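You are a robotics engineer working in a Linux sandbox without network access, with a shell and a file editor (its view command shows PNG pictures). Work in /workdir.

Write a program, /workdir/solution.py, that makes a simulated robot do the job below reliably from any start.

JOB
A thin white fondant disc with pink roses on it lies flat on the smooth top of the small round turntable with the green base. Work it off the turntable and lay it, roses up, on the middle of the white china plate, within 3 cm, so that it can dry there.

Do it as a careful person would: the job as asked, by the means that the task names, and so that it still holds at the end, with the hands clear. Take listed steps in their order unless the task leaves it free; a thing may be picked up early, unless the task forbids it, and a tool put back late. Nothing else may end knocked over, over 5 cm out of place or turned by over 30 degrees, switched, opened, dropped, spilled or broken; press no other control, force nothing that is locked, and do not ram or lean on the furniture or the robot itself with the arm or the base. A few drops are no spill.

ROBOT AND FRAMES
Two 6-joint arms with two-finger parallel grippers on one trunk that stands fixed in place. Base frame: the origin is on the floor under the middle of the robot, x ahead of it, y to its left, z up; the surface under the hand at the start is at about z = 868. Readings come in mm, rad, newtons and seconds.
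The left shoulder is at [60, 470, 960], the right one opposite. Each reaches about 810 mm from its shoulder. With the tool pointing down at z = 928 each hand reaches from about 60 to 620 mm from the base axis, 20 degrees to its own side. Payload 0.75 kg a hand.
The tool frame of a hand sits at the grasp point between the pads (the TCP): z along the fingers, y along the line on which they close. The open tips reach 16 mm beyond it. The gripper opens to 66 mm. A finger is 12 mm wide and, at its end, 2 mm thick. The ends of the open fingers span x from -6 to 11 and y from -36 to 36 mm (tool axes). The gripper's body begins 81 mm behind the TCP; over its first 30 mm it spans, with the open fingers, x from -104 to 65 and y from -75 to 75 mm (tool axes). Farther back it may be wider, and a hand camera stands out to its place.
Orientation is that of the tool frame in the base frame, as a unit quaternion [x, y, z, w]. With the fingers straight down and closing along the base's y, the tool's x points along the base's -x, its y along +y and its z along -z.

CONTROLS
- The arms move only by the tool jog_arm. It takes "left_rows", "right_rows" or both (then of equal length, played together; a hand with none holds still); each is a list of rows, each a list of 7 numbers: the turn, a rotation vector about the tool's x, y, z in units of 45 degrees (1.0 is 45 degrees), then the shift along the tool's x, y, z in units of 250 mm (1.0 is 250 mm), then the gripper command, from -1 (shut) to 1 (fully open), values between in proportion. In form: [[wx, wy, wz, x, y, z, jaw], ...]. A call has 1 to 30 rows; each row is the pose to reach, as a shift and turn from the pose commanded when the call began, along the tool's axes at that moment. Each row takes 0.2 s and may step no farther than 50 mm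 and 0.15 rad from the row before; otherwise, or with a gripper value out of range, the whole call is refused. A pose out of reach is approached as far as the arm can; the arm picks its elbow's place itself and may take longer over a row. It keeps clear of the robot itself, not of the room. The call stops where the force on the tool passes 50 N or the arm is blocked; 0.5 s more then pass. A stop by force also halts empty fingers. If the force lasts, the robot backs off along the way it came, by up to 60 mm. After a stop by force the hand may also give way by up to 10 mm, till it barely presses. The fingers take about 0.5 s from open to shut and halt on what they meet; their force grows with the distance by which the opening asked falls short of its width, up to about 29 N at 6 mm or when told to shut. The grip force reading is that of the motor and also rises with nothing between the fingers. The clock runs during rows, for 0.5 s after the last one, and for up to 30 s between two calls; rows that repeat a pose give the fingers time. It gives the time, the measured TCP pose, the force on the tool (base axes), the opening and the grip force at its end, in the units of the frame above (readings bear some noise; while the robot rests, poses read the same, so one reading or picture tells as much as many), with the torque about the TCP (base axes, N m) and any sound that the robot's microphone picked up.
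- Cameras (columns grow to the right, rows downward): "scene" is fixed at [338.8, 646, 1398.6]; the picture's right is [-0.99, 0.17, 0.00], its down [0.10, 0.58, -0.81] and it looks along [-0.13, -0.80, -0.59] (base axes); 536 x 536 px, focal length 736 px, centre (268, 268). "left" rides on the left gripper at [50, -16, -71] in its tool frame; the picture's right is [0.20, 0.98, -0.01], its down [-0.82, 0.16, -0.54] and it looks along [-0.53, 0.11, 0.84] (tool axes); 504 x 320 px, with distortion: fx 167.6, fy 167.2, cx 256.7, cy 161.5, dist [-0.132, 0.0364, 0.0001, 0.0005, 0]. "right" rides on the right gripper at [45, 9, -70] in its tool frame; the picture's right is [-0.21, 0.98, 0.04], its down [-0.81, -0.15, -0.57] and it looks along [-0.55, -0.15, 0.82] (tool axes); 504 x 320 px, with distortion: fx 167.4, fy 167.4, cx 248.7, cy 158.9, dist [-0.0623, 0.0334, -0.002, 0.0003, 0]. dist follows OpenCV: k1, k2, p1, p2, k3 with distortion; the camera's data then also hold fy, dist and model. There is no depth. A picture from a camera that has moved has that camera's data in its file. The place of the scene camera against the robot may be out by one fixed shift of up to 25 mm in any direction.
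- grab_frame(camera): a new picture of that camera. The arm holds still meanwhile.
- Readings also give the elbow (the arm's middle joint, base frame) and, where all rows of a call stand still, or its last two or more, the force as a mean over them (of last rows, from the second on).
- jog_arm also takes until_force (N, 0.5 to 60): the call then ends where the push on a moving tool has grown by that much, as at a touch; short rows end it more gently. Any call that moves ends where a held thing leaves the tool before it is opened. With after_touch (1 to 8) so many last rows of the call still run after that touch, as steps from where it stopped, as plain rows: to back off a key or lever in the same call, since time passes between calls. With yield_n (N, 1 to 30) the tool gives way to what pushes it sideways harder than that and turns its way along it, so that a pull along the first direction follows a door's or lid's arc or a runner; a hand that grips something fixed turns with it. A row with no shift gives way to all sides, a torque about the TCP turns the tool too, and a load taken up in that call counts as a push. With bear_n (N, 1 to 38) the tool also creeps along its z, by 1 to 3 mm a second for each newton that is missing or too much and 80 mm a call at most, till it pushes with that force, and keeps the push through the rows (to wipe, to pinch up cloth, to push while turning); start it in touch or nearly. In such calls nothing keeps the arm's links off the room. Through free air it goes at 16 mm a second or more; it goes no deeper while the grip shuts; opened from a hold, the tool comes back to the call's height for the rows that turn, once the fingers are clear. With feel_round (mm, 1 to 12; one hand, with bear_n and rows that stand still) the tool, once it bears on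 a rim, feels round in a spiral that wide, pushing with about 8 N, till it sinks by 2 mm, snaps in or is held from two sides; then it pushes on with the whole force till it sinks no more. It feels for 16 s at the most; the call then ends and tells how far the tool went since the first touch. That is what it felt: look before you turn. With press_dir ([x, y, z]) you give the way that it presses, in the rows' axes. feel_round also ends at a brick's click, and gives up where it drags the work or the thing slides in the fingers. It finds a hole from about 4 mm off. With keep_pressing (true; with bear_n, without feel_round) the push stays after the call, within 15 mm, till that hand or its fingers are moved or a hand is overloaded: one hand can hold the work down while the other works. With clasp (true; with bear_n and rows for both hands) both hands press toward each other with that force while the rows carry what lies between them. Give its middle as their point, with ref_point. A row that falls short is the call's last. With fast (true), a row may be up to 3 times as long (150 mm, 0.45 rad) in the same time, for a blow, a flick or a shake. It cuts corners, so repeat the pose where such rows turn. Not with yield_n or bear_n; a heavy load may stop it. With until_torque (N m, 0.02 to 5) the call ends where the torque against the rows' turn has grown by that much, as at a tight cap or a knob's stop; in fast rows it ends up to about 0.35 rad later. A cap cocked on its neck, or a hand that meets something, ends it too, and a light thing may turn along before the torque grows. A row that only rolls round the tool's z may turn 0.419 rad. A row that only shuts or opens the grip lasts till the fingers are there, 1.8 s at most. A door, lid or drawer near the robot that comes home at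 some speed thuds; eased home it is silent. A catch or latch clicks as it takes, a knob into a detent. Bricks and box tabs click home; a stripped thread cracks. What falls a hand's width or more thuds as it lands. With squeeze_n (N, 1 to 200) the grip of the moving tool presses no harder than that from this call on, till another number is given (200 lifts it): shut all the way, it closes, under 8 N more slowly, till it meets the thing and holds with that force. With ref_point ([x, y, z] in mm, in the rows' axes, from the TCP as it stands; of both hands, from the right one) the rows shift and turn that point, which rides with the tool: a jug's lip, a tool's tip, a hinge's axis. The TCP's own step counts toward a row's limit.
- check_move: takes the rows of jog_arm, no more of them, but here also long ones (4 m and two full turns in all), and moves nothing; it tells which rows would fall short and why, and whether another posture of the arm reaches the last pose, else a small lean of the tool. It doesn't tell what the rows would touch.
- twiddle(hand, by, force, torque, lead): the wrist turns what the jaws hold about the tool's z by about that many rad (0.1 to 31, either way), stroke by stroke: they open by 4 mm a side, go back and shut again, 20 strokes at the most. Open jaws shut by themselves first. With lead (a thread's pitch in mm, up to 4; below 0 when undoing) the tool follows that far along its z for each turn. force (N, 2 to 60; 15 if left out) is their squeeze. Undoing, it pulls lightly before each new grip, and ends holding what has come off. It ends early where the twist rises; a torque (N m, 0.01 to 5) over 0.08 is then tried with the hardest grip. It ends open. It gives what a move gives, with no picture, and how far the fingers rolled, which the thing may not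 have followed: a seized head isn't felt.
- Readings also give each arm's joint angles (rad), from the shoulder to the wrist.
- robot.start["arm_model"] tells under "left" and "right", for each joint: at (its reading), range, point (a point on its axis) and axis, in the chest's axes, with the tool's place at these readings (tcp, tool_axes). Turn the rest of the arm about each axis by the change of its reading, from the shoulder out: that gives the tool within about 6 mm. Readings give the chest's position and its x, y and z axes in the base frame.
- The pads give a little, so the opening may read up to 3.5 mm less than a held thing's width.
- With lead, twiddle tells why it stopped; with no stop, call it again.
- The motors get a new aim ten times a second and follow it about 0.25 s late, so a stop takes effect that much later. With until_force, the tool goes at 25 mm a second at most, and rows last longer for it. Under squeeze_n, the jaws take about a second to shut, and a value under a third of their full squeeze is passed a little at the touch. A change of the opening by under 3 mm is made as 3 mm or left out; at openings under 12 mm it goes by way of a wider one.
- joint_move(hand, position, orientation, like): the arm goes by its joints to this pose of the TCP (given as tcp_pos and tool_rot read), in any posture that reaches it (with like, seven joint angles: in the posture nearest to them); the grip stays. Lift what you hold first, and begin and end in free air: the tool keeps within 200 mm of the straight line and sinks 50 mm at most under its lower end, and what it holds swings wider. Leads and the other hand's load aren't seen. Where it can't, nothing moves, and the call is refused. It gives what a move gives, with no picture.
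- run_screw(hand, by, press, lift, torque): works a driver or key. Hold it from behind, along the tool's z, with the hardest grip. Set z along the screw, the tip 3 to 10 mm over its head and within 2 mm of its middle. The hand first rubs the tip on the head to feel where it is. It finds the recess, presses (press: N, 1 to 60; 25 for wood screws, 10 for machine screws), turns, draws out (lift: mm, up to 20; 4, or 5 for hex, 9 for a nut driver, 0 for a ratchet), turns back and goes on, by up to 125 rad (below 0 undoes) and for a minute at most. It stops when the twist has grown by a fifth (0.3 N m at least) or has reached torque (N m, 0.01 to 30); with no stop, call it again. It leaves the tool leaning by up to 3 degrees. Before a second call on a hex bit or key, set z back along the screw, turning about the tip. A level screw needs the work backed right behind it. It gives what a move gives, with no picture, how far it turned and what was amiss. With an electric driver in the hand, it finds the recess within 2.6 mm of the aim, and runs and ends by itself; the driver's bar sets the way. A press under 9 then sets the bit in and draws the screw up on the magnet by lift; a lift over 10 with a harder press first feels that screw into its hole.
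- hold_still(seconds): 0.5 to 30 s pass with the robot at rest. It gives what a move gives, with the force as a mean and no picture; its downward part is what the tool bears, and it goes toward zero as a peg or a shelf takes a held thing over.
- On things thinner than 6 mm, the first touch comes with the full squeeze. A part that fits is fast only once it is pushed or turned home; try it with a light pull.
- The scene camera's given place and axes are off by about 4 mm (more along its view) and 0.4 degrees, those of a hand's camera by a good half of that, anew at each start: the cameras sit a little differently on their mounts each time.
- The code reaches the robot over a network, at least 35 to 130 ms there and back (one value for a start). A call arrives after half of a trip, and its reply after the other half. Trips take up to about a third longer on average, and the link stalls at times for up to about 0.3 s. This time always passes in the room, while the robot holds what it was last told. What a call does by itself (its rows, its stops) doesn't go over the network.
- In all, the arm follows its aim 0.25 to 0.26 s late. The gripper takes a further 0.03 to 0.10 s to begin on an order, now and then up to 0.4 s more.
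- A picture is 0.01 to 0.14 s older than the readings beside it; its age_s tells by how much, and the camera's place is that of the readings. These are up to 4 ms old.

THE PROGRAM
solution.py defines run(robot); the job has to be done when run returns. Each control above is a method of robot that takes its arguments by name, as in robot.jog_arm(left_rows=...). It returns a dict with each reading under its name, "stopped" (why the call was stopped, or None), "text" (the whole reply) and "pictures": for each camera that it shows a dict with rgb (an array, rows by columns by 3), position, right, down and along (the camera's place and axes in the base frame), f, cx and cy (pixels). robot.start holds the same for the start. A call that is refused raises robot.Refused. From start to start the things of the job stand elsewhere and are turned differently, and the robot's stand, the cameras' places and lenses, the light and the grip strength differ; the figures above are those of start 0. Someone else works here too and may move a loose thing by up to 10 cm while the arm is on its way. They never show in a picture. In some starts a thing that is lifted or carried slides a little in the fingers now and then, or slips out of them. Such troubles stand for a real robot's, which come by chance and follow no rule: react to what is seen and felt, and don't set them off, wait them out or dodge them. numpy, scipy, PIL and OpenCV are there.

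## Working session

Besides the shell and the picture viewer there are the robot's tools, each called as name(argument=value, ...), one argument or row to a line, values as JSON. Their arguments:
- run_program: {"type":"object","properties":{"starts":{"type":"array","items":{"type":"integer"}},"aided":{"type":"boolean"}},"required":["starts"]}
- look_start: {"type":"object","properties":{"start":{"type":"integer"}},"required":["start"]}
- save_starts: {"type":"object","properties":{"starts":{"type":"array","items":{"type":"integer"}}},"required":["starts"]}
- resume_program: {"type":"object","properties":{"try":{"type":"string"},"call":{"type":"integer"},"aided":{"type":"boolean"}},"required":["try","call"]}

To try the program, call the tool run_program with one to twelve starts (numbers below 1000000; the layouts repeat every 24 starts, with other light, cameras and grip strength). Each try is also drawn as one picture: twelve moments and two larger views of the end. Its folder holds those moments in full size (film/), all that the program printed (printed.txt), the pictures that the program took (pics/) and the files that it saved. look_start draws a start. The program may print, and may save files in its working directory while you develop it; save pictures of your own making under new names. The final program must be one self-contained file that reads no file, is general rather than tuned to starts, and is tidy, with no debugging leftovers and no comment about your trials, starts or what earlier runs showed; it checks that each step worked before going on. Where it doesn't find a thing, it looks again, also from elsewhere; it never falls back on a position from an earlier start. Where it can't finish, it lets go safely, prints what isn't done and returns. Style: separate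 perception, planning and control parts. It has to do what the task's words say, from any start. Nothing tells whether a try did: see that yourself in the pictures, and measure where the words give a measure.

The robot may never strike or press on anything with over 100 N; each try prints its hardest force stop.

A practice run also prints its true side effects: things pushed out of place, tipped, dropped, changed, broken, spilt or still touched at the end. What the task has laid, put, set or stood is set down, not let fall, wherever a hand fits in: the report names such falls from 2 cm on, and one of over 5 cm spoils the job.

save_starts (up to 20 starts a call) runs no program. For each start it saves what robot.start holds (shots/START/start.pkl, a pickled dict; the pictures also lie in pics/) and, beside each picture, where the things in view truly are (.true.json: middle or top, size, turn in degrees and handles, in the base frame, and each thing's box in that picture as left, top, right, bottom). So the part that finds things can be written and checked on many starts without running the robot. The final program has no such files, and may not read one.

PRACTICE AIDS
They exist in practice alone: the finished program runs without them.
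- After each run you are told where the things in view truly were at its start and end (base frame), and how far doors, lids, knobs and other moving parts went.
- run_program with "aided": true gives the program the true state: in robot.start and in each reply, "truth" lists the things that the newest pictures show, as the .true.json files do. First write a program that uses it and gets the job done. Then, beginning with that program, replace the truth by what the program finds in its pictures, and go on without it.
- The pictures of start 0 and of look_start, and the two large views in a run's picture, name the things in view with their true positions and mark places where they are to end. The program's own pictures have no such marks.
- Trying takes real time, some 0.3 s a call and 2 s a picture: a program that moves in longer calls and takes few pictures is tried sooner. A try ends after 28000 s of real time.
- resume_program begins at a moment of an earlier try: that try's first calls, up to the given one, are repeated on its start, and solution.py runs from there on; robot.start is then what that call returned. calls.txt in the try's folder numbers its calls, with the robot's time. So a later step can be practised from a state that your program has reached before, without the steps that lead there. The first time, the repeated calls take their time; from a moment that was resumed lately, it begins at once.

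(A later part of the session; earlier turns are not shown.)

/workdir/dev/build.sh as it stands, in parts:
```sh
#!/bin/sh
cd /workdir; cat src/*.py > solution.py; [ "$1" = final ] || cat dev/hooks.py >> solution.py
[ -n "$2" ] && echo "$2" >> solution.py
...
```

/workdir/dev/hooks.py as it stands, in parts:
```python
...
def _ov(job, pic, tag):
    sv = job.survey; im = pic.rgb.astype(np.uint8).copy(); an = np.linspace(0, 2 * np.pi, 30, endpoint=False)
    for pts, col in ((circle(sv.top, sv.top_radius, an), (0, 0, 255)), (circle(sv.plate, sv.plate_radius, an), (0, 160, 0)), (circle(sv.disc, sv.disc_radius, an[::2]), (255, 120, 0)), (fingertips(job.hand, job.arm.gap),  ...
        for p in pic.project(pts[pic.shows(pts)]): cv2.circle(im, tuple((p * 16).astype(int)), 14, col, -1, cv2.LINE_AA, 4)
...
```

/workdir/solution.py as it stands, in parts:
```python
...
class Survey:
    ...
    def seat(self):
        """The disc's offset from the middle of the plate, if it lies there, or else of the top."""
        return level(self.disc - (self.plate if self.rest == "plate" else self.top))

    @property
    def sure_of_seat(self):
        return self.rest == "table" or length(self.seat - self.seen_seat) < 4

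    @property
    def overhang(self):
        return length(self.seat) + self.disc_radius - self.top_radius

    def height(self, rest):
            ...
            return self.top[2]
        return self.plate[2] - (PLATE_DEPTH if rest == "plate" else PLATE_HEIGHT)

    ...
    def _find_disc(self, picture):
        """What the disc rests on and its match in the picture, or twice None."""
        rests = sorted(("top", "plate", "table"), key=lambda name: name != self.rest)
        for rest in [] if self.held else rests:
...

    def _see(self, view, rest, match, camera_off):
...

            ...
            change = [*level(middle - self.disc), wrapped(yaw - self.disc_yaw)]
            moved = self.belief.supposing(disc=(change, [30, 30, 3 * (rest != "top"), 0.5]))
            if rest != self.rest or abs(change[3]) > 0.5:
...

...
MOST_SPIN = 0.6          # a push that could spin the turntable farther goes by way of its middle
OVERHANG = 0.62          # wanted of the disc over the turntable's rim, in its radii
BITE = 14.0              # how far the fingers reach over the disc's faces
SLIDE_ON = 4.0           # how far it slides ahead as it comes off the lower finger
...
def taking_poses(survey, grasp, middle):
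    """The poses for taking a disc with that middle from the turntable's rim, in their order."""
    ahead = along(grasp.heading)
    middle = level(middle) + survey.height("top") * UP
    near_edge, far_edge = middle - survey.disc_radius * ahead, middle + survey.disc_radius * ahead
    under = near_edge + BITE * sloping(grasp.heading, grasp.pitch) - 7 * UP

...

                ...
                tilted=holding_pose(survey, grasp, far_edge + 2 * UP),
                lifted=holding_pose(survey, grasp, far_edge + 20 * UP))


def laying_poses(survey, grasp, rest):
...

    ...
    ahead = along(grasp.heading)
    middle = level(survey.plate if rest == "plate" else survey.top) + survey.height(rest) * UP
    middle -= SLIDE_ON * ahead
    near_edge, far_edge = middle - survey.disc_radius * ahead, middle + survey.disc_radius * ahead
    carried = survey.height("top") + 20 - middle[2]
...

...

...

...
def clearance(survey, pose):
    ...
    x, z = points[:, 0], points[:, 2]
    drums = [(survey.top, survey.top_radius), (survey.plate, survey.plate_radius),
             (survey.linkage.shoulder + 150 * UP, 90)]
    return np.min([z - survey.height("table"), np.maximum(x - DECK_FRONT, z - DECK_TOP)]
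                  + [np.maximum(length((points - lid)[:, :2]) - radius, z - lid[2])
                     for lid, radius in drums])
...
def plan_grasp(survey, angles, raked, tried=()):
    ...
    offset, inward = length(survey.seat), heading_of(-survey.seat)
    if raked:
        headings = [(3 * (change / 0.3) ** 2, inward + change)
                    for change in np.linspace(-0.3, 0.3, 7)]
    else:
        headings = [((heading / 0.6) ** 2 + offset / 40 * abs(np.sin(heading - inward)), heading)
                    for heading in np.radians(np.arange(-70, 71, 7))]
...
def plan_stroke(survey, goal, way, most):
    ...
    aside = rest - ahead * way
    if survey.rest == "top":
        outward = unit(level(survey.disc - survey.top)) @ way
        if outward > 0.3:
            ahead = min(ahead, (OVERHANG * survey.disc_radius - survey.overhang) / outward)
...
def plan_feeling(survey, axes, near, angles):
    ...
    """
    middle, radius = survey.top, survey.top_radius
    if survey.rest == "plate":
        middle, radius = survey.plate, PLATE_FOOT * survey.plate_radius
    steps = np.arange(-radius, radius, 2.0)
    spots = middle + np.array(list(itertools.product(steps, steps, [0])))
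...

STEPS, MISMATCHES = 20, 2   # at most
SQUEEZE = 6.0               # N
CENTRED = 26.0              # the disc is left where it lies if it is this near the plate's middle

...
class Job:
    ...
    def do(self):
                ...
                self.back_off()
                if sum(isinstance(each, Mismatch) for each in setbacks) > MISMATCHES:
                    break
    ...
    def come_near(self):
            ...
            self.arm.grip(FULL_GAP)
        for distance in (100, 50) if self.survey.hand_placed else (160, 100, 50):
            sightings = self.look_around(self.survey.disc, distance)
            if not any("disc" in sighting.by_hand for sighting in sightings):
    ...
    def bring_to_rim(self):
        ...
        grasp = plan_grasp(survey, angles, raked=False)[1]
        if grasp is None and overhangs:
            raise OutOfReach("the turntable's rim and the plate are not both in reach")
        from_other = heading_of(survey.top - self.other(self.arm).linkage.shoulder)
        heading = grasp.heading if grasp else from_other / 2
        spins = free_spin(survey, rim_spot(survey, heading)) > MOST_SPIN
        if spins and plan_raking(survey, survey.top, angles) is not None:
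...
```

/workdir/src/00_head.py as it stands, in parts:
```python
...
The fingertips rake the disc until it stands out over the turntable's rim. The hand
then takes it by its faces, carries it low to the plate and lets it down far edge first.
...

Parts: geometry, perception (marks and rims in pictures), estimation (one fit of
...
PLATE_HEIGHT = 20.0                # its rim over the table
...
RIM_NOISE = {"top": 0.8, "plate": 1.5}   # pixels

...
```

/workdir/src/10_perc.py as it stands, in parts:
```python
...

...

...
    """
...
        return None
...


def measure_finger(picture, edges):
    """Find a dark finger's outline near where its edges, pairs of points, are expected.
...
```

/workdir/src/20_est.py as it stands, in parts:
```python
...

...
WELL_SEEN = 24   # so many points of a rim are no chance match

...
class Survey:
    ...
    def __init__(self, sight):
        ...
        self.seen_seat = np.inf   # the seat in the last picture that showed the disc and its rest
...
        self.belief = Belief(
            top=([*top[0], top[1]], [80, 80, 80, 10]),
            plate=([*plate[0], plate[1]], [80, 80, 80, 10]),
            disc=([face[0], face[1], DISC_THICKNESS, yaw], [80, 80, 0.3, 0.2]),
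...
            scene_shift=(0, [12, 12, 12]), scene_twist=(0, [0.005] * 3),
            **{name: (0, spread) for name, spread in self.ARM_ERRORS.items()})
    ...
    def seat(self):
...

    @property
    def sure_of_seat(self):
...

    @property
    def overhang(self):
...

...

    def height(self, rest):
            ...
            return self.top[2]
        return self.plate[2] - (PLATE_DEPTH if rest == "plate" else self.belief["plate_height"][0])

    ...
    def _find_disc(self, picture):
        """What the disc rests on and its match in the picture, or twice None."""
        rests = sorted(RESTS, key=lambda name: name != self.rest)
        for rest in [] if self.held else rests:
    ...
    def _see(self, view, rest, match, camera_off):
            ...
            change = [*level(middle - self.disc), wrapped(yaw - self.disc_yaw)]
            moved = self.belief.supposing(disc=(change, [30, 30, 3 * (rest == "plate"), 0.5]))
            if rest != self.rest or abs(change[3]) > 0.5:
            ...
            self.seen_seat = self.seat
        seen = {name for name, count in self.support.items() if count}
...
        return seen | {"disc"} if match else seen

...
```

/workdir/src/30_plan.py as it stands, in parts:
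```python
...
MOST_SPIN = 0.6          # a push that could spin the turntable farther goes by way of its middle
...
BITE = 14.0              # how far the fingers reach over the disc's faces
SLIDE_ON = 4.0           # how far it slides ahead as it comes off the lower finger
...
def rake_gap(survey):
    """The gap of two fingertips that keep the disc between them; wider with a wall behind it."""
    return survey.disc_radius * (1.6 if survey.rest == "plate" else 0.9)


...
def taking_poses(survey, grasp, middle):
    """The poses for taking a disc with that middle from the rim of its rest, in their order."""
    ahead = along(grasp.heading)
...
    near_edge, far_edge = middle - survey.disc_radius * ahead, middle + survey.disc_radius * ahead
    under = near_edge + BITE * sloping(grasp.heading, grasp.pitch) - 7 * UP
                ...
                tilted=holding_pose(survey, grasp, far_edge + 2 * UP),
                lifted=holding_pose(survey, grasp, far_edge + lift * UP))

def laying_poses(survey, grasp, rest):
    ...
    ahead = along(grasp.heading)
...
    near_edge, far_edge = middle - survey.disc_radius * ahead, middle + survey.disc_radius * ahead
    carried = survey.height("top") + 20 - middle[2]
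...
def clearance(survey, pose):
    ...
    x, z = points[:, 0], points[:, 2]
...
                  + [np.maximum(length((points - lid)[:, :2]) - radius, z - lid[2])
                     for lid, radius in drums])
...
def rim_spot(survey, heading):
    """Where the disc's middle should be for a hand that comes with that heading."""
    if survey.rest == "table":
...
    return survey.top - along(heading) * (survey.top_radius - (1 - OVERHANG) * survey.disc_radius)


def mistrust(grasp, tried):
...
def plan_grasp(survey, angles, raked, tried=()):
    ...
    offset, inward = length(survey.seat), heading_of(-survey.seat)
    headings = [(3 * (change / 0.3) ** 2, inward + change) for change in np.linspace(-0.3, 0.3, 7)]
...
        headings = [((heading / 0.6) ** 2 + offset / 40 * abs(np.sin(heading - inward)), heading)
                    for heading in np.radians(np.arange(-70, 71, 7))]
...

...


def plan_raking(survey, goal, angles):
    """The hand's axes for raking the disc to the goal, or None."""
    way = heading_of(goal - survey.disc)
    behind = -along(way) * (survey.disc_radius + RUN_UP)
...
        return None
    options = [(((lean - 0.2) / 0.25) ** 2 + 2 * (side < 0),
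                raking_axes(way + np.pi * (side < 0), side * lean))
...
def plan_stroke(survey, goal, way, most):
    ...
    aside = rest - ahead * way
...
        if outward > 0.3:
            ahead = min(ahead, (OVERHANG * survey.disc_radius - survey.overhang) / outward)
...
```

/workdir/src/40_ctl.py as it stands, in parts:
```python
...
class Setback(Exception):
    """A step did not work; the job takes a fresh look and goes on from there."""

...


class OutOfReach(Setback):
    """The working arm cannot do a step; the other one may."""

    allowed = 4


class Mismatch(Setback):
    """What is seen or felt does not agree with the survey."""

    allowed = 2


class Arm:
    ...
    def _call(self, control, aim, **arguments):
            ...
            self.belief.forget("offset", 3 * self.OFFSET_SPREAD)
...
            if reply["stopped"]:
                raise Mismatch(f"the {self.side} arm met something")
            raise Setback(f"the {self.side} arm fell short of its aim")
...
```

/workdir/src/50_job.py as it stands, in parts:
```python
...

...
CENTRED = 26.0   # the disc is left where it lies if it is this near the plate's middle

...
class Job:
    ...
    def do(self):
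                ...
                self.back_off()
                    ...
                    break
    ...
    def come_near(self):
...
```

View /workdir/dev/v.png

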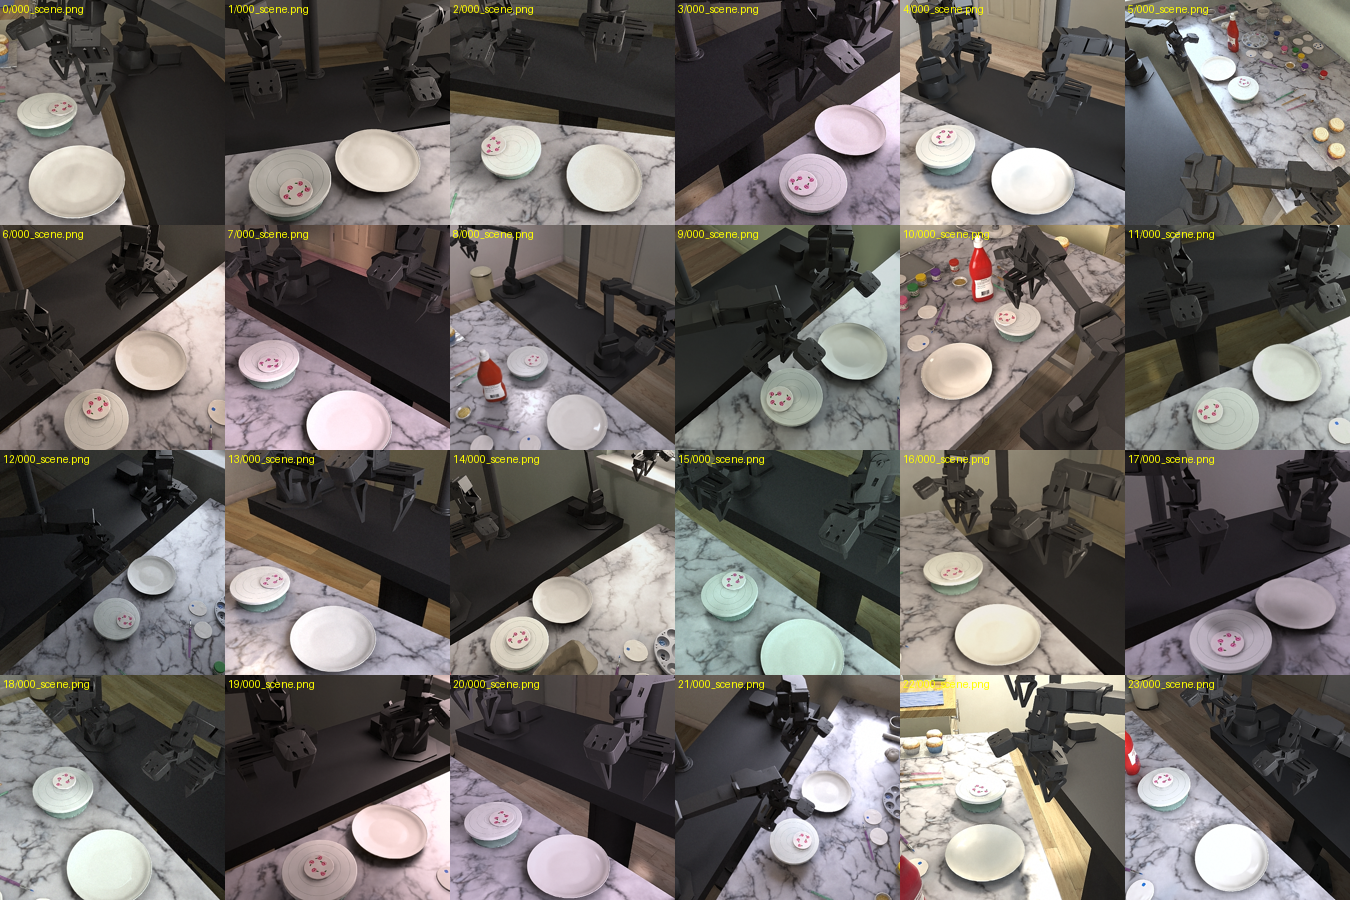

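```bash
cd /workdir && python3 - <<'E'
import sys; sys.path.insert(0,'dev')
from ed import *
sub('src/00_head.py',
('''RIM_NOISE = {''','''TABLE_RADIUS = 1e5                 # the table's straight front edge is taken as an arc
RIM_NOISE = {'''),
('''then takes it by its faces, carries it low to the plate and lets it down far edge first.
''','''then takes it by its faces, carries it low to the plate and lets it down far edge first.
A disc that slips onto the table is taken in the same way from the table's front edge.
'''))
sub('src/10_perc.py',
('''def measure_finger(picture, edges):''','''def find_brink(picture, near):
    """Search for the table's front edge, from a point near on the table toward the robot.

    It is the first long line with something darker beyond it.
    Returns a point of it and the level unit vector into the table, or None.
    """
    backs, sides, slants = np.arange(300.0), np.arange(-200, 201, 5), np.arange(-0.3, 0.3, 0.005)
    points = near - backs[:, None, None] * along(0) + sides[:, None] * along(np.pi / 2)
    blue = np.log(picture.sample(picture.project(points))[..., 2] + 30)
    fall = -ndimage.gaussian_filter1d(blue, 1.5, axis=0, order=1) * picture.shows(points, margin=4)
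    edge = fall / (np.abs(fall) + 0.04)
    rows = np.rint(backs[:, None, None] + slants[:, None] * sides).astype(int)
    score = edge[np.clip(rows, 0, len(backs) - 1), np.arange(len(sides))].mean(-1)
    if score.max() < 0.3:
        return None
    first = np.argmax(score.max(1) > max(0.25, 0.5 * score.max()))
    back, slant = np.unravel_index(score[:first + 12].argmax(), score.shape)
    return near - backs[back] * along(0), along(np.arctan(slants[slant]))


def measure_finger(picture, edges):'''))
sub('src/20_est.py',
('''        self.belief = Belief(
            top=''','''        self.brink = None         # the table's front edge; sought once the disc lies on the table
        self.belief = Belief(
            top='''),
('''            disc_radius=(DISC_RADIUS, [2.5]),
''','''            disc_radius=(DISC_RADIUS, [2.5]), plate_height=(PLATE_HEIGHT, [2.5]),
'''),
('''        """The disc's offset from the middle of the plate, if it lies there, or else of the top."""
        return level(self.disc - (self.plate if self.rest == "plate" else self.top))
''','''        """The disc's offset from the middle of its rest."""
        return level(self.disc - self.rim(self.rest)[0])
'''),
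('''        return self.rest == "table" or length(self.seat - self.seen_seat) < 4
''','''        if self.rest == "table":
            return self.brink is not None
        return length(self.seat - self.seen_seat) < 4
'''),
('''        return length(self.seat) + self.disc_radius - self.top_radius
''','''        return length(self.seat) + self.disc_radius - self.rim(self.rest)[1]

    def rim(self, rest):
        """The middle and the radius of that rest's rim."""
        if rest != "table":
            return self.belief[rest][:3].copy(), self.belief[rest][3]
        middle = self.brink[0] + TABLE_RADIUS * self.brink[1] if self.brink else self.plate
        return level(middle) + self.height(rest) * UP, TABLE_RADIUS
'''),
('''(PLATE_DEPTH if rest == "plate" else PLATE_HEIGHT)''','''(PLATE_DEPTH if rest == "plate" else self.belief["plate_height"][0])'''),
('''3 * (rest != "top")''','''3 * (rest == "plate")'''),
('''        seen = {name for name, count in self.support.items() if count}
''','''        seen = {name for name, count in self.support.items() if count}
        if self.rest == "table" and not self.held and (match or seen):
            behind = level(self.disc) + 30 * along(0) + self.height("table") * UP
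            self.brink = find_brink(view.aimed(), behind) or self.brink
'''))
sub('src/30_plan.py',
('''OVERHANG = 0.62          # wanted of the disc over the turntable's rim, in its radii
''','''RAKE_ROOM = {"top": 38.0, "plate": 27.0}   # needed beside their rims by fingers on the table
OVERHANG = 0.62          # wanted of the disc over the rim of its rest, in its radii
'''),
('''from the turntable's rim, in their order."""
    ahead = along(grasp.heading)
    middle = level(middle) + survey.height("top") * UP
''','''from the rim of its rest, in their order."""
    ahead = along(grasp.heading)
    middle = level(middle) + survey.height(survey.rest) * UP
    lift = 20 + max(survey.plate[2] - middle[2], 0)
'''),
('''far_edge + 20 * UP))''','''far_edge + lift * UP))'''),
('''    middle = level(survey.plate if rest == "plate" else survey.top) + survey.height(rest) * UP
    middle -= SLIDE_ON * ahead
''','''    middle = level(survey.rim(rest)[0]) + survey.height(rest) * UP - SLIDE_ON * ahead
'''),
('''    drums = [(survey.top, survey.top_radius), (survey.plate, survey.plate_radius),
             (survey.linkage.shoulder + 150 * UP, 90)]
    return np.min([z - survey.height("table"), np.maximum(x - DECK_FRONT, z - DECK_TOP)]
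''','''    drums = [*map(survey.rim, RESTS), (survey.linkage.shoulder + 150 * UP, 90)]
    return np.min([np.maximum(x - DECK_FRONT, z - DECK_TOP)]
'''),
('''    return survey.top - along(heading) * (survey.top_radius''','''    if survey.rest == "table":
        lack = OVERHANG * survey.disc_radius - survey.overhang
        return survey.disc + along(heading) * lack / (along(heading) @ unit(survey.seat))
    return survey.top - along(heading) * (survey.top_radius'''),
('''    if raked:
        headings = [(3 * (change / 0.3) ** 2, inward + change)
                    for change in np.linspace(-0.3, 0.3, 7)]
    else:
''','''    headings = [(3 * (change / 0.3) ** 2, inward + change) for change in np.linspace(-0.3, 0.3, 7)]
    if not raked and survey.rest == "table":
        headings = [(cost, heading) for cost, heading in headings
                    if plan_raking(survey, rim_spot(survey, heading), angles) is not None]
    elif not raked:
'''),
('''    behind = -along(way) * (survey.disc_radius + RUN_UP)
''','''    behind = -along(way) * (survey.disc_radius + RUN_UP)
    if survey.rest == "table" and not has_room(survey, survey.disc + behind, goal):
        return None
'''),
('''def plan_raking(survey''','''def has_room(survey, start, end):
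    """Whether raking fingers pass the turntable and the plate on that way over the table."""
    spots = np.linspace(start, end, 10)
    return all(length((spots - survey.rim(name)[0])[:, :2]).min() > survey.rim(name)[1] + room
               for name, room in RAKE_ROOM.items())


def plan_raking(survey'''),
('''    if survey.rest == "top":
        outward = unit(level(survey.disc - survey.top)) @ way
''','''    if survey.rest != "plate":
        outward = unit(survey.seat) @ way
'''),
('''    middle, radius = survey.top, survey.top_radius
    if survey.rest == "plate":
        middle, radius = survey.plate, PLATE_FOOT * survey.plate_radius
''','''    if survey.rest == "table":
        return near
    middle, radius = survey.rim(survey.rest)
    if survey.rest == "plate":
        radius *= PLATE_FOOT
'''))
sub('src/20_est.py',('''WELL_SEEN = 24 ''','''RESTS = "top", "plate", "table"
WELL_SEEN = 24 '''),('''sorted(("top", "plate", "table"), key''','''sorted(RESTS, key'''))
sub('src/40_ctl.py',
('''goes on from there."""
''','''goes on from there."""

    allowed = 12   # so many of one kind, before the job is given up
'''),
('''the other one may."""
''','''the other one may."""

    allowed = 4
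'''),
('''agree with the survey."""
''','''agree with the survey."""

    allowed = 2
'''),
('''            if reply["stopped"]:
''','''            if "left the tool" in reply["text"]:
                raise Setback("the disc has slipped from the fingers")
            if reply["stopped"]:
'''))
sub('src/50_job.py',
('''STEPS, MISMATCHES = 20, 2   # at most
SQUEEZE = 6.0               # N
CENTRED = 26.0              #''','''STEPS = 22       # at most
SQUEEZE = 6.0    # N
CENTRED = 26.0   #'''),
('''sum(isinstance(each, Mismatch) for each in setbacks) > MISMATCHES''','''list(map(type, setbacks)).count(type(setback)) > setback.allowed'''),
('''        if survey.rest == "table":
            raise Setback("the disc lies on the table")
''',''),
('''        for distance in (100, 50) if self.survey.hand_placed else (160, 100, 50):
''','''        distances = (100, 50) if self.survey.hand_placed else (160, 100, 50)
        for distance in distances[:-1] if self.survey.rest == "table" else distances:
'''),
('''        if grasp is None and overhangs:
            raise OutOfReach("the turntable's rim and the plate are not both in reach")
''','''        if grasp is None and (overhangs or survey.rest == "table"):
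            raise OutOfReach(f"the hand cannot take the disc from the {survey.rest} to the plate")
'''),
('''        spins = free_spin(''','''        spins = survey.rest == "top" and free_spin('''))
E
cd dev; cat > t_table.py <<'E'
from lib import *
import time
from multiprocessing import Pool
class R: pass
def one(st):
    r=R();r.start=pickle.load(open(f'/workdir/shots/{st}/start.pkl','rb'));T=things(st)
    arms=[Arm(r,s) for s in('left','right')];pic=Picture(r.start['pictures']['scene'])
    sight=first_sight(pic,min(a.linkage.hand.place[2] for a in arms)-130)
    if sight is None: return (st,'none')
    sv=Survey(sight);sv.see_from_scene(pic)
    true=np.array(T['pink rose topper']['centre'])+2.2*UP;f=(true[2]-pic.place[2])/(sv.disc[2]-pic.place[2]);d=sv.disc
    t=time.process_time();b=find_brink(pic,level(sv.top+sv.plate)/2+sv.height('table')*UP);t=time.process_time()-t
    if b is None: return st,'no brink'
    for n in('top','plate'): sv.belief[n][:3]=true+(sv.belief[n][:3]-d)*f;sv.belief[n][3]*=f
    sv.belief['disc_radius'][:]*=f;sv.brink=true+(b[0]-d)*f,b[1];sv.rest='table'
    o=[st%24,st,'h%.0f'%sv.height('table'),'x%.0f'%sv.brink[0][0],'in%.1f'%np.degrees(heading_of(b[1])),'top%.0f plate%.0f'%tuple((p-sv.brink[0])@b[1] for p in(sv.top,sv.plate)),'gap%.0f'%(length(level(sv.top-sv.plate))-sv.top_radius-sv.plate_radius),'%.2fs'%t]
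    if len(sys.argv)>1:
        a=sv.top-60*along(0);pts=np.linspace(a,sv.plate,40)
        m=np.minimum(length((pts-sv.top)[:,:2])-sv.top_radius,length((pts-sv.plate)[:,:2])-sv.plate_radius)
        sv.belief['disc'][:2]=pts[m.argmax(),:2]-[15,0]
        o.append('oh%.0f'%sv.overhang)
        saved=sv.belief.save()
        for arm in arms:
            sv.belief.restore(saved);sv.use_arm(arm.linkage,arm.angles);q=arm.angles
            p=plan_view(sv,sv.disc,100,q)
            if p is None: o.append('noview');continue
            q=awkwardness(sv,[p],q)[1];inw=heading_of(b[1])
            room=sum(plan_raking(sv,rim_spot(sv,inw+c),q) is not None for c in np.linspace(-.3,.3,7))
            c,g=plan_grasp(sv,q,False)
            sv.belief['disc'][:2]=rim_spot(sv,inw)[:2];c2,g2=plan_grasp(sv,q,True)
            o.append('| %s room%d %.1f edge %.1f'%(arm.side[0],room,c,c2))
    return o
if __name__=='__main__':
    jobs=range(24) if len(sys.argv)>1 else sorted([*range(24),*range(200,240)],key=lambda s:s%24)
    for x in Pool(2).imap(one,jobs): print(*x,flush=True)
E
export OMP_NUM_THREADS=1; python3 t_table.py | awk '{printf "%s%s", ($1!=p?"\n":" ;; "), ($1!=p?$0:$2" "$5" "$6" "$7); p=$1}'; echo; timeout 400 python3 t_table.py plan
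```

```text
 ;; 0 in1.7 top151 plate96 ;; 216 in0.9 top157 plate96
1 1 h876 x216 in-1.7 top151 plate102 gap28 0.02s ;; 217 in-2.3 top152 plate103
2 2 h840 x289 in5.7 top133 plate160 gap71 0.02s ;; 218 in5.4 top131 plate157
3 3 h761 x253 in-3.1 top136 plate74 gap49 0.02s ;; 219 in-3.7 top133 plate75
4 4 h957 x276 in-2.9 top150 plate102 gap65 0.02s ;; 220 in-3.4 top152 plate102
5 5 h927 x362 in-3.7 top149 plate109 gap44 0.02s ;; 221 in-4.0 top148 plate110
6 6 h934 x272 in-0.9 top146 plate110 gap62 0.02s ;; 222 in0.0 top145 plate113
7 7 h854 x274 in1.7 top132 plate140 gap99 0.02s ;; 223 in0.9 top113 plate115
8 8 h963 x285 in3.1 top150 plate179 gap132 0.02s ;; 200 in3.7 top151 plate180 ;; 224 in2.9 top149 plate180
9 9 h864 x275 in3.4 top100 plate144 gap63 0.02s ;; 201 in-3.4 top156 plate171 ;; 225 in-3.1 top155 plate170
10 10 h993 x234 in3.4 top151 plate160 gap81 0.02s ;; 202 in2.9 top154 plate159 ;; 226 in3.4 top153 plate158
11 11 h773 x349 in6.8 top138 plate87 gap48 0.02s ;; 203 in6.8 top136 plate89 ;; 227 in6.0 top136 plate85
12 12 h777 x260 in0.0 top134 plate95 gap72 0.02s ;; 204 in-0.9 top134 plate95 ;; 228 in0.0 top131 plate92
13 13 h766 x301 in6.6 top135 plate150 gap67 0.02s ;; 205 in5.7 top132 plate148 ;; 229 in6.6 top133 plate149
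14 14 h960 x337 in-6.0 top143 plate80 gap33 0.03s ;; 206 in-5.1 top149 plate87 ;; 230 in-6.3 top153 plate88
15 15 h775 x291 in-4.3 top138 plate130 gap75 0.02s ;; 207 in-4.6 top135 plate127 ;; 231 in-4.3 top134 plate127
16 16 h906 x267 in-4.0 top134 plate132 gap84 0.02s ;; 208 in-4.0 top134 plate133 ;; 232 in-4.0 top135 plate133
17 17 h881 x261 in6.0 top134 plate110 gap34 0.02s ;; 209 in5.4 top134 plate109 ;; 233 in6.3 top140 plate114
18 18 h978 x291 in-4.9 top154 plate172 gap78 0.02s ;; 210 in-4.6 top151 plate170 ;; 234 in-4.6 top150 plate168
19 19 h850 x256 in-0.6 top130 plate104 gap45 0.02s ;; 211 in-0.6 top134 plate107 ;; 235 in-0.9 top132 plate106
20 20 h756 x298 in-6.3 top133 plate92 gap58 0.02s ;; 212 in-6.3 top137 plate95 ;; 236 in-5.7 top134 plate94
21 21 h868 x285 in5.4 top87 plate126 gap74 0.02s ;; 213 in-1.1 top132 plate146 ;; 237 in-0.6 top138 plate150
22 22 h829 x314 in-7.4 top130 plate139 gap63 0.02s ;; 214 in-6.8 top131 plate139 ;; 238 in-6.8 top129 plate138
23 23 h888 x382 in5.7 top149 plate129 gap142 0.02s ;; 215 in5.7 top148 plate128 ;; 239 in5.7 top148 plate128
0 0 h864 x243 in1.7 top151 plate96 gap56 0.02s oh-43 | l room0 inf edge 0.8 | r room0 inf edge 1.2
1 1 h876 x216 in-1.7 top151 plate102 gap28 0.04s oh-45 | l room0 inf edge 0.5 | r room0 inf edge 0.1
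2 2 h840 x289 in5.7 top133 plate160 gap71 0.02s oh-67 | l room2 9.2 edge 9.2 | r room2 10.2 edge 10.2
3 3 h761 x253 in-3.1 top136 plate74 gap49 0.02s oh-29 | l room0 inf edge inf | r room0 inf edge inf
4 4 h957 x276 in-2.9 top150 plate102 gap65 0.02s oh-45 | l room0 inf edge 0.0 | r room0 inf edge 2.2
5 5 h927 x362 in-3.7 top149 plate109 gap44 0.02s oh-49 | l room0 inf edge 0.0 | r room0 inf edge 2.6
6 6 h934 x272 in-0.9 top146 plate110 gap62 0.02s oh-47 | l room0 inf edge 0.0 | r room0 inf edge 0.3
7 7 h854 x274 in1.7 top132 plate140 gap99 0.02s oh-57 | l room6 2.6 edge 2.6 | r room6 2.9 edge 2.9
8 8 h963 x285 in3.1 top150 plate179 gap132 0.02s oh-82 | l room7 inf edge inf noview
9 9 h864 x275 in3.4 top100 plate144 gap63 0.02s oh-37 | l room0 inf edge 0.8 | r room0 inf edge 2.4
10 10 h993 x234 in3.4 top151 plate160 gap81 0.02s oh-71 | l room4 inf edge inf noview
11 11 h773 x349 in6.8 top138 plate87 gap48 0.02s oh-36 | l room0 inf edge 3.3 | r room0 inf edge 5.6
12 12 h777 x260 in0.0 top134 plate95 gap72 0.02s oh-37 | l room1 inf edge inf | r room1 inf edge inf
13 13 h766 x301 in6.6 top135 plate150 gap67 0.03s oh-62 | l room0 inf edge inf | r room0 inf edge inf
14 14 h960 x337 in-6.0 top143 plate80 gap33 0.02s oh-33 noview | r room0 inf edge 0.7
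15 15 h775 x291 in-4.3 top138 plate130 gap75 0.02s oh-55 | l room2 inf edge inf | r room2 inf edge inf
16 16 h906 x267 in-4.0 top134 plate132 gap84 0.02s oh-56 | l room1 0.4 edge 0.0 | r room5 0.0 edge 0.0
17 17 h881 x261 in6.0 top134 plate110 gap34 0.03s oh-42 | l room0 inf edge 0.0 | r room0 inf edge 0.4
18 18 h978 x291 in-4.9 top154 plate172 gap78 0.02s oh-81 | l room1 0.0 edge 0.0 | r room3 3.8 edge 3.8
19 19 h850 x256 in-0.6 top130 plate104 gap45 0.02s oh-39 | l room0 inf edge 3.2 | r room0 inf edge 3.3
20 20 h756 x298 in-6.3 top133 plate92 gap58 0.02s oh-36 | l room0 inf edge inf | r room0 inf edge inf
21 21 h868 x285 in5.4 top87 plate126 gap74 0.02s oh-29 | l room2 0.7 edge 0.7 | r room2 0.9 edge 0.9
22 22 h829 x314 in-7.4 top130 plate139 gap63 0.02s oh-58 | l room0 inf edge 14.5 | r room0 inf edge 15.0
23 23 h888 x382 in5.7 top149 plate129 gap142 0.02s oh-57 | l room0 inf edge 2.8 | r room7 0.2 edge 0.2
```

```bash
cd /workdir && python3 - <<'E'
import sys; sys.path.insert(0,'dev')
from ed import *
sub('src/30_plan.py',
('''{"top": 38.0, "plate": 27.0}''','''{"top": 33.0, "plate": 22.0}'''),
('''    """The gap of two fingertips that keep the disc between them; wider with a wall behind it."""
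    return survey.disc_radius * (1.6 if survey.rest == "plate" else 0.9)
''','''    """The gap of two fingertips that keep the disc between them, as its rest leaves room."""
    return survey.disc_radius * {"top": 0.9, "plate": 1.6, "table": 0.6}[survey.rest]
'''))
sub('dev/hooks.py',("""        x = ''
""","""        x = ''
        if sv.brink: x = 'brink %.1f %.1f ph%.1f' % ((sv.top - sv.brink[0]) @ sv.brink[1], np.degrees(heading_of(sv.brink[1])), sv.belief['plate_height'][0])
"""),
("""(fingertips(job.hand, job.arm.gap), (255, 0, 0))):""","""(fingertips(job.hand, job.arm.gap), (255, 0, 0)), *([(sv.brink[0] + np.arange(-200, 200, 12)[:, None] * np.cross(UP, sv.brink[1]), (255, 0, 255))] if sv.brink else [])):"""))
E
cat > dev/inject_drop.py <<'E'
_lay0 = Job.lay
def _lay(s, rest):
    if not hasattr(s, 'dropped'):
        s.dropped = 1; sv = s.survey; h = s.hand
        a = h.place + (sv.disc_radius - BITE + 8) * h.axes[:, 2]; pts = np.linspace(a, sv.plate, 40)
        m = np.minimum(length((pts - sv.top)[:, :2]) - sv.top_radius, length((pts - sv.plate)[:, :2]) - sv.plate_radius)
        s.shift(level(pts[m.argmax()] - a) - [12, 0, 0]); s.arm.grip(30)
        h = s.hand; s.move(h._replace(axes=h.axes @ turn([0, 0, 0])), 20)
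        s.robot.jog_arm(**{s.arm.side + '_rows': [[0, 0, 0, 0, 0, -0.3, 0]] * 3 + [[0, 0, 0, 0, 0, -0.15, 0], [0, 0, 0, 0, 0, 0, 0]]}, fast=True)
        s.arm.grip(0); s.check_hold()
    return _lay0(s, rest)
Job.lay = _lay
E
dev/build.sh dev
```

```text
(no output)
```

run_program(
  starts=[4975],
)

```text
start 4975: the program ran to its end; ended at 98 s after 101 calls; force stops 0; side effects: none; picture: runs/030_start4975/film.png
truly, at the start (base frame, mm): pink rose topper middle [423.0, -139.0, 904.0], turned -149.0 degrees; side plate middle [410.0, 112.0, 862.0], turned 110.0 degrees; turntable plate middle [409.0, -160.0, 896.0], turned to 0.0 degrees (shut 0.0, open 360.0); icing turntable middle [409.0, -160.0, 871.0], turned -89.0 degrees; green liner brush middle [602.0, -265.0, 856.0], turned -176.0 degrees; washing-up liquid middle [548.0, -419.0, 963.0], turned 113.0 degrees; orange wash brush middle [608.0, -307.0, 856.0], turned -180.0 degrees; purple paintbrush middle [624.0, -21.0, 855.0], turned -55.0 degrees; pink dusting brush middle [615.0, -350.0, 855.0], turned 176.0 degrees; gold dust pan middle [683.0, -140.0, 858.0], turned -112.0 degrees
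truly, at the end (base frame, mm): pink rose topper middle [411.0, 92.0, 860.0], turned -148.0 degrees; side plate middle [410.0, 112.0, 862.0], turned 110.0 degrees; turntable plate middle [409.0, -160.0, 896.0], turned to 6.7 degrees (shut 0.0, open 360.0); icing turntable middle [409.0, -160.0, 871.0], turned -89.0 degrees; purple paintbrush middle [624.0, -21.0, 855.0], turned -55.0 degrees; part-painted topper middle [638.0, 52.0, 854.0], turned -39.0 degrees; plain topper middle [696.0, -36.0, 854.0], turned -118.0 degrees; paint palette middle [689.0, 174.0, 859.0], turned -89.0 degrees; pink lid middle [732.0, 40.0, 885.0], turned -121.0 degrees; gel colour pot middle [732.0, 40.0, 870.0], turned -121.0 degrees; fondant lump middle [579.0, 394.0, 862.0]; white lid middle [809.0, 74.0, 885.0], turned -75.0 degrees
truly, parts that move: turntable plate turns from 0 (shut) to 360 (open) degrees: 0 at the start, 0 to 6.8 on the way, 6.7 at the end
   !! call 98 stopped in row 12 (right hand): the held thing left the tool; the commanded pose is now the measured one {}
Setback: the disc has slipped from the fingers
The disc lies on the middle of the plate.
```

```bash
cd /workdir && ls && wc -l src/*.py && cat dev/build.sh && cat dev/inject_drop.py && cat dev/hooks.py
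```

```text
dev
pics
runs
shots
solution.py
src
start0
  179 src/00_head.py
  343 src/10_perc.py
  379 src/20_est.py
  323 src/30_plan.py
  168 src/40_ctl.py
  369 src/50_job.py
 1761 total
#!/bin/sh
cd /workdir; cat src/*.py > solution.py; [ "$1" = final ] || cat dev/hooks.py >> solution.py
[ -n "$2" ] && echo "$2" >> solution.py
python3 -c "import solution"; rm -rf __pycache__
_lay0 = Job.lay
def _lay(s, rest):
    if not hasattr(s, 'dropped'):
        s.dropped = 1; sv = s.survey; h = s.hand
        a = h.place + (sv.disc_radius - BITE + 8) * h.axes[:, 2]; pts = np.linspace(a, sv.plate, 40)
        m = np.minimum(length((pts - sv.top)[:, :2]) - sv.top_radius, length((pts - sv.plate)[:, :2]) - sv.plate_radius)
        s.shift(level(pts[m.argmax()] - a) - [12, 0, 0]); s.arm.grip(30)
        h = s.hand; s.move(h._replace(axes=h.axes @ turn([0, 0, 0])), 20)
        s.robot.jog_arm(**{s.arm.side + '_rows': [[0, 0, 0, 0, 0, -0.3, 0]] * 3 + [[0, 0, 0, 0, 0, -0.15, 0], [0, 0, 0, 0, 0, 0, 0]]}, fast=True)
        s.arm.grip(0); s.check_hold()
    return _lay0(s, rest)
Job.lay = _lay


# ===== development hooks =====
import sys, pickle, traceback, inspect
np.set_printoptions(precision=1, suppress=True, linewidth=200)
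_run = run
class _Rec:
    def __init__(s, robot):
        s.r = robot; s.start = robot.start; s.Refused = robot.Refused; s.log = [('start', {}, robot.start)]; s.T = {}
        s.note(robot.start)
    def note(s, r):
        for t in r.get('truth') or []: s.T[t['name']] = t
    def __getattr__(s, n):
        def f(**k):
            r = getattr(s.r, n)(**k); s.log.append((n, k, r)); s.note(r)
            if r.get('stopped') or any('sound' in k for k in r): print('   !! call', len(s.log) - 1, r.get('stopped'), {k: v for k, v in r.items() if 'sound' in k})
            return r
        return f
_IMS = []
def _ov(job, pic, tag):
    sv = job.survey; im = pic.rgb.astype(np.uint8).copy(); an = np.linspace(0, 2 * np.pi, 30, endpoint=False)
    for pts, col in ((circle(sv.top, sv.top_radius, an), (0, 0, 255)), (circle(sv.plate, sv.plate_radius, an), (0, 160, 0)), (circle(sv.disc, sv.disc_radius, an[::2]), (255, 120, 0)), (fingertips(job.hand, job.arm.gap), (255, 0, 0)), *([(sv.brink[0] + np.arange(-200, 200, 12)[:, None] * np.cross(UP, sv.brink[1]), (255, 0, 255))] if sv.brink else [])):
        for p in pic.project(pts[pic.shows(pts)]): cv2.circle(im, tuple((p * 16).astype(int)), 14, col, -1, cv2.LINE_AA, 4)
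    cv2.putText(im, tag, (4, 14), 0, 0.5, (255, 255, 0), 1); cv2.imwrite('ov_%s.jpg' % tag, im[..., ::-1], [1, 92])
def _who():
    return '/'.join([f.function for f in inspect.stack()[2:6] if f.function not in ('next_step', 'do', 'run', '_look', '_mv', 'glance')][::-1][-2:])
def _hook(rec):
    info = []; pics = []
    G = globals(); m0 = measure_marks; c0 = Survey._fit; l0 = Job.look; p0 = Job.picture; v0 = Job.move; g0 = Arm.grip
    def mm(*a):
        r = m0(*a); info.append('m%d' % len(r.numbers) if r.noise < 1 else 'mc'); return r
    def cc(s, *a):
        r = c0(s, *a); n = [len(x.angles) for x in r]; info.append('(%d %d %d)' % (n[0], n[1], sum(n[2:]))); return r
    def pic(s, cam):
        p = p0(s, cam); pics.append((p, '%03d%s' % (len(rec.log) - 1, cam[0]))); info.append('|'); return p
    def _look(s, *a, **k):
        info.clear(); pics.clear(); h0 = s.hand.place - s.survey.top
        r = l0(s, *a, **k); sv = s.survey; T = rec.T
        for p, tag in pics: _ov(s, p, tag)
        x = ''
        if sv.brink: x = 'brink %.1f %.1f ph%.1f' % ((sv.top - sv.brink[0]) @ sv.brink[1], np.degrees(heading_of(sv.brink[1])), sv.belief['plate_height'][0])
        if 'pink rose topper' in T and 'turntable plate' in T:
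            d = T['pink rose topper']; t = T['turntable plate']
            x = 'TRUE d%s tilt %s top%s spin %s' % (np.array(d['centre']) - t['centre'], d['tilt'], t['centre'][:2], t['now'])
        print('%3d look %-14s' % (len(rec.log) - 1, _who()[-14:]), ''.join(sorted(x[0] for x in r.by_hand)).ljust(3), sv.rest, 'd', (sv.disc - sv.top)[:2], 'oh%.1f' % sv.overhang, 'tip%.1f' % s.tip_height(), 'corr', s.hand.place - sv.top - h0, ' '.join(info), x)
        return r
    def _mv(s, pose, *a, **k):
        v0(s, pose, *a, **k); print('%3d move %-14s' % (len(rec.log) - 1, _who()[-14:]), pose.place - s.survey.top, 'err', s.hand.place - pose.place, 'gap', s.arm.gap)
    def gr(s, gap, **k):
        g0(s, gap, **k); print('%3d grip' % (len(rec.log) - 1), gap, '->', s.gap, rec.log[-1][2][s.side + '_gripper_force'])
    def wrap(n):
        f = G[n]
        def w(*a, **k):
            r = f(*a, **k)
            if inspect.stack()[1].function != 'effort': print('   ', n, k, (round(float(r[0]), 2), r[1] and (round(np.degrees(r[1].heading)), round(np.degrees(r[1].pitch)), r[1].flip, r[1].bend)) if isinstance(r, tuple) else r if r is None else (r[:, 0] * 10, r[:, 2] * 10))
            return r
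        G[n] = w
    for n in ('plan_grasp', 'plan_laying', 'plan_raking'): wrap(n)
    G['measure_marks'] = mm; Survey._fit = cc; Job.look = _look; Job.picture = pic; Job.move = _mv; Arm.grip = gr
    i0 = Job.__init__
    def init(s, r): i0(s, r); rec.job = s
    Job.__init__ = init
def run(robot):
    out = sys.stdout; sys.stdout = open('out.txt', 'w'); rec = _Rec(robot); _hook(rec)
    try: _run(rec)
    except Exception: traceback.print_exc(file=sys.stdout)
    sv = rec.job.survey
    if sv: print('END top', sv.top, 'R%.1f' % sv.top_radius, 'plate', sv.plate, 'R%.1f' % sv.plate_radius, 'disc', sv.disc, 'r%.1f' % sv.disc_radius, 'mount', sv.belief['mount'], 'calls', len(rec.log))
    sys.stdout.close(); sys.stdout = out
    pickle.dump(rec.log, open('log.pkl', 'wb'))
    print(''.join(l for l in open('out.txt') if l[:3] in ('Set', 'Not', 'The', 'Tra') or '!!' in l)[-700:])
```

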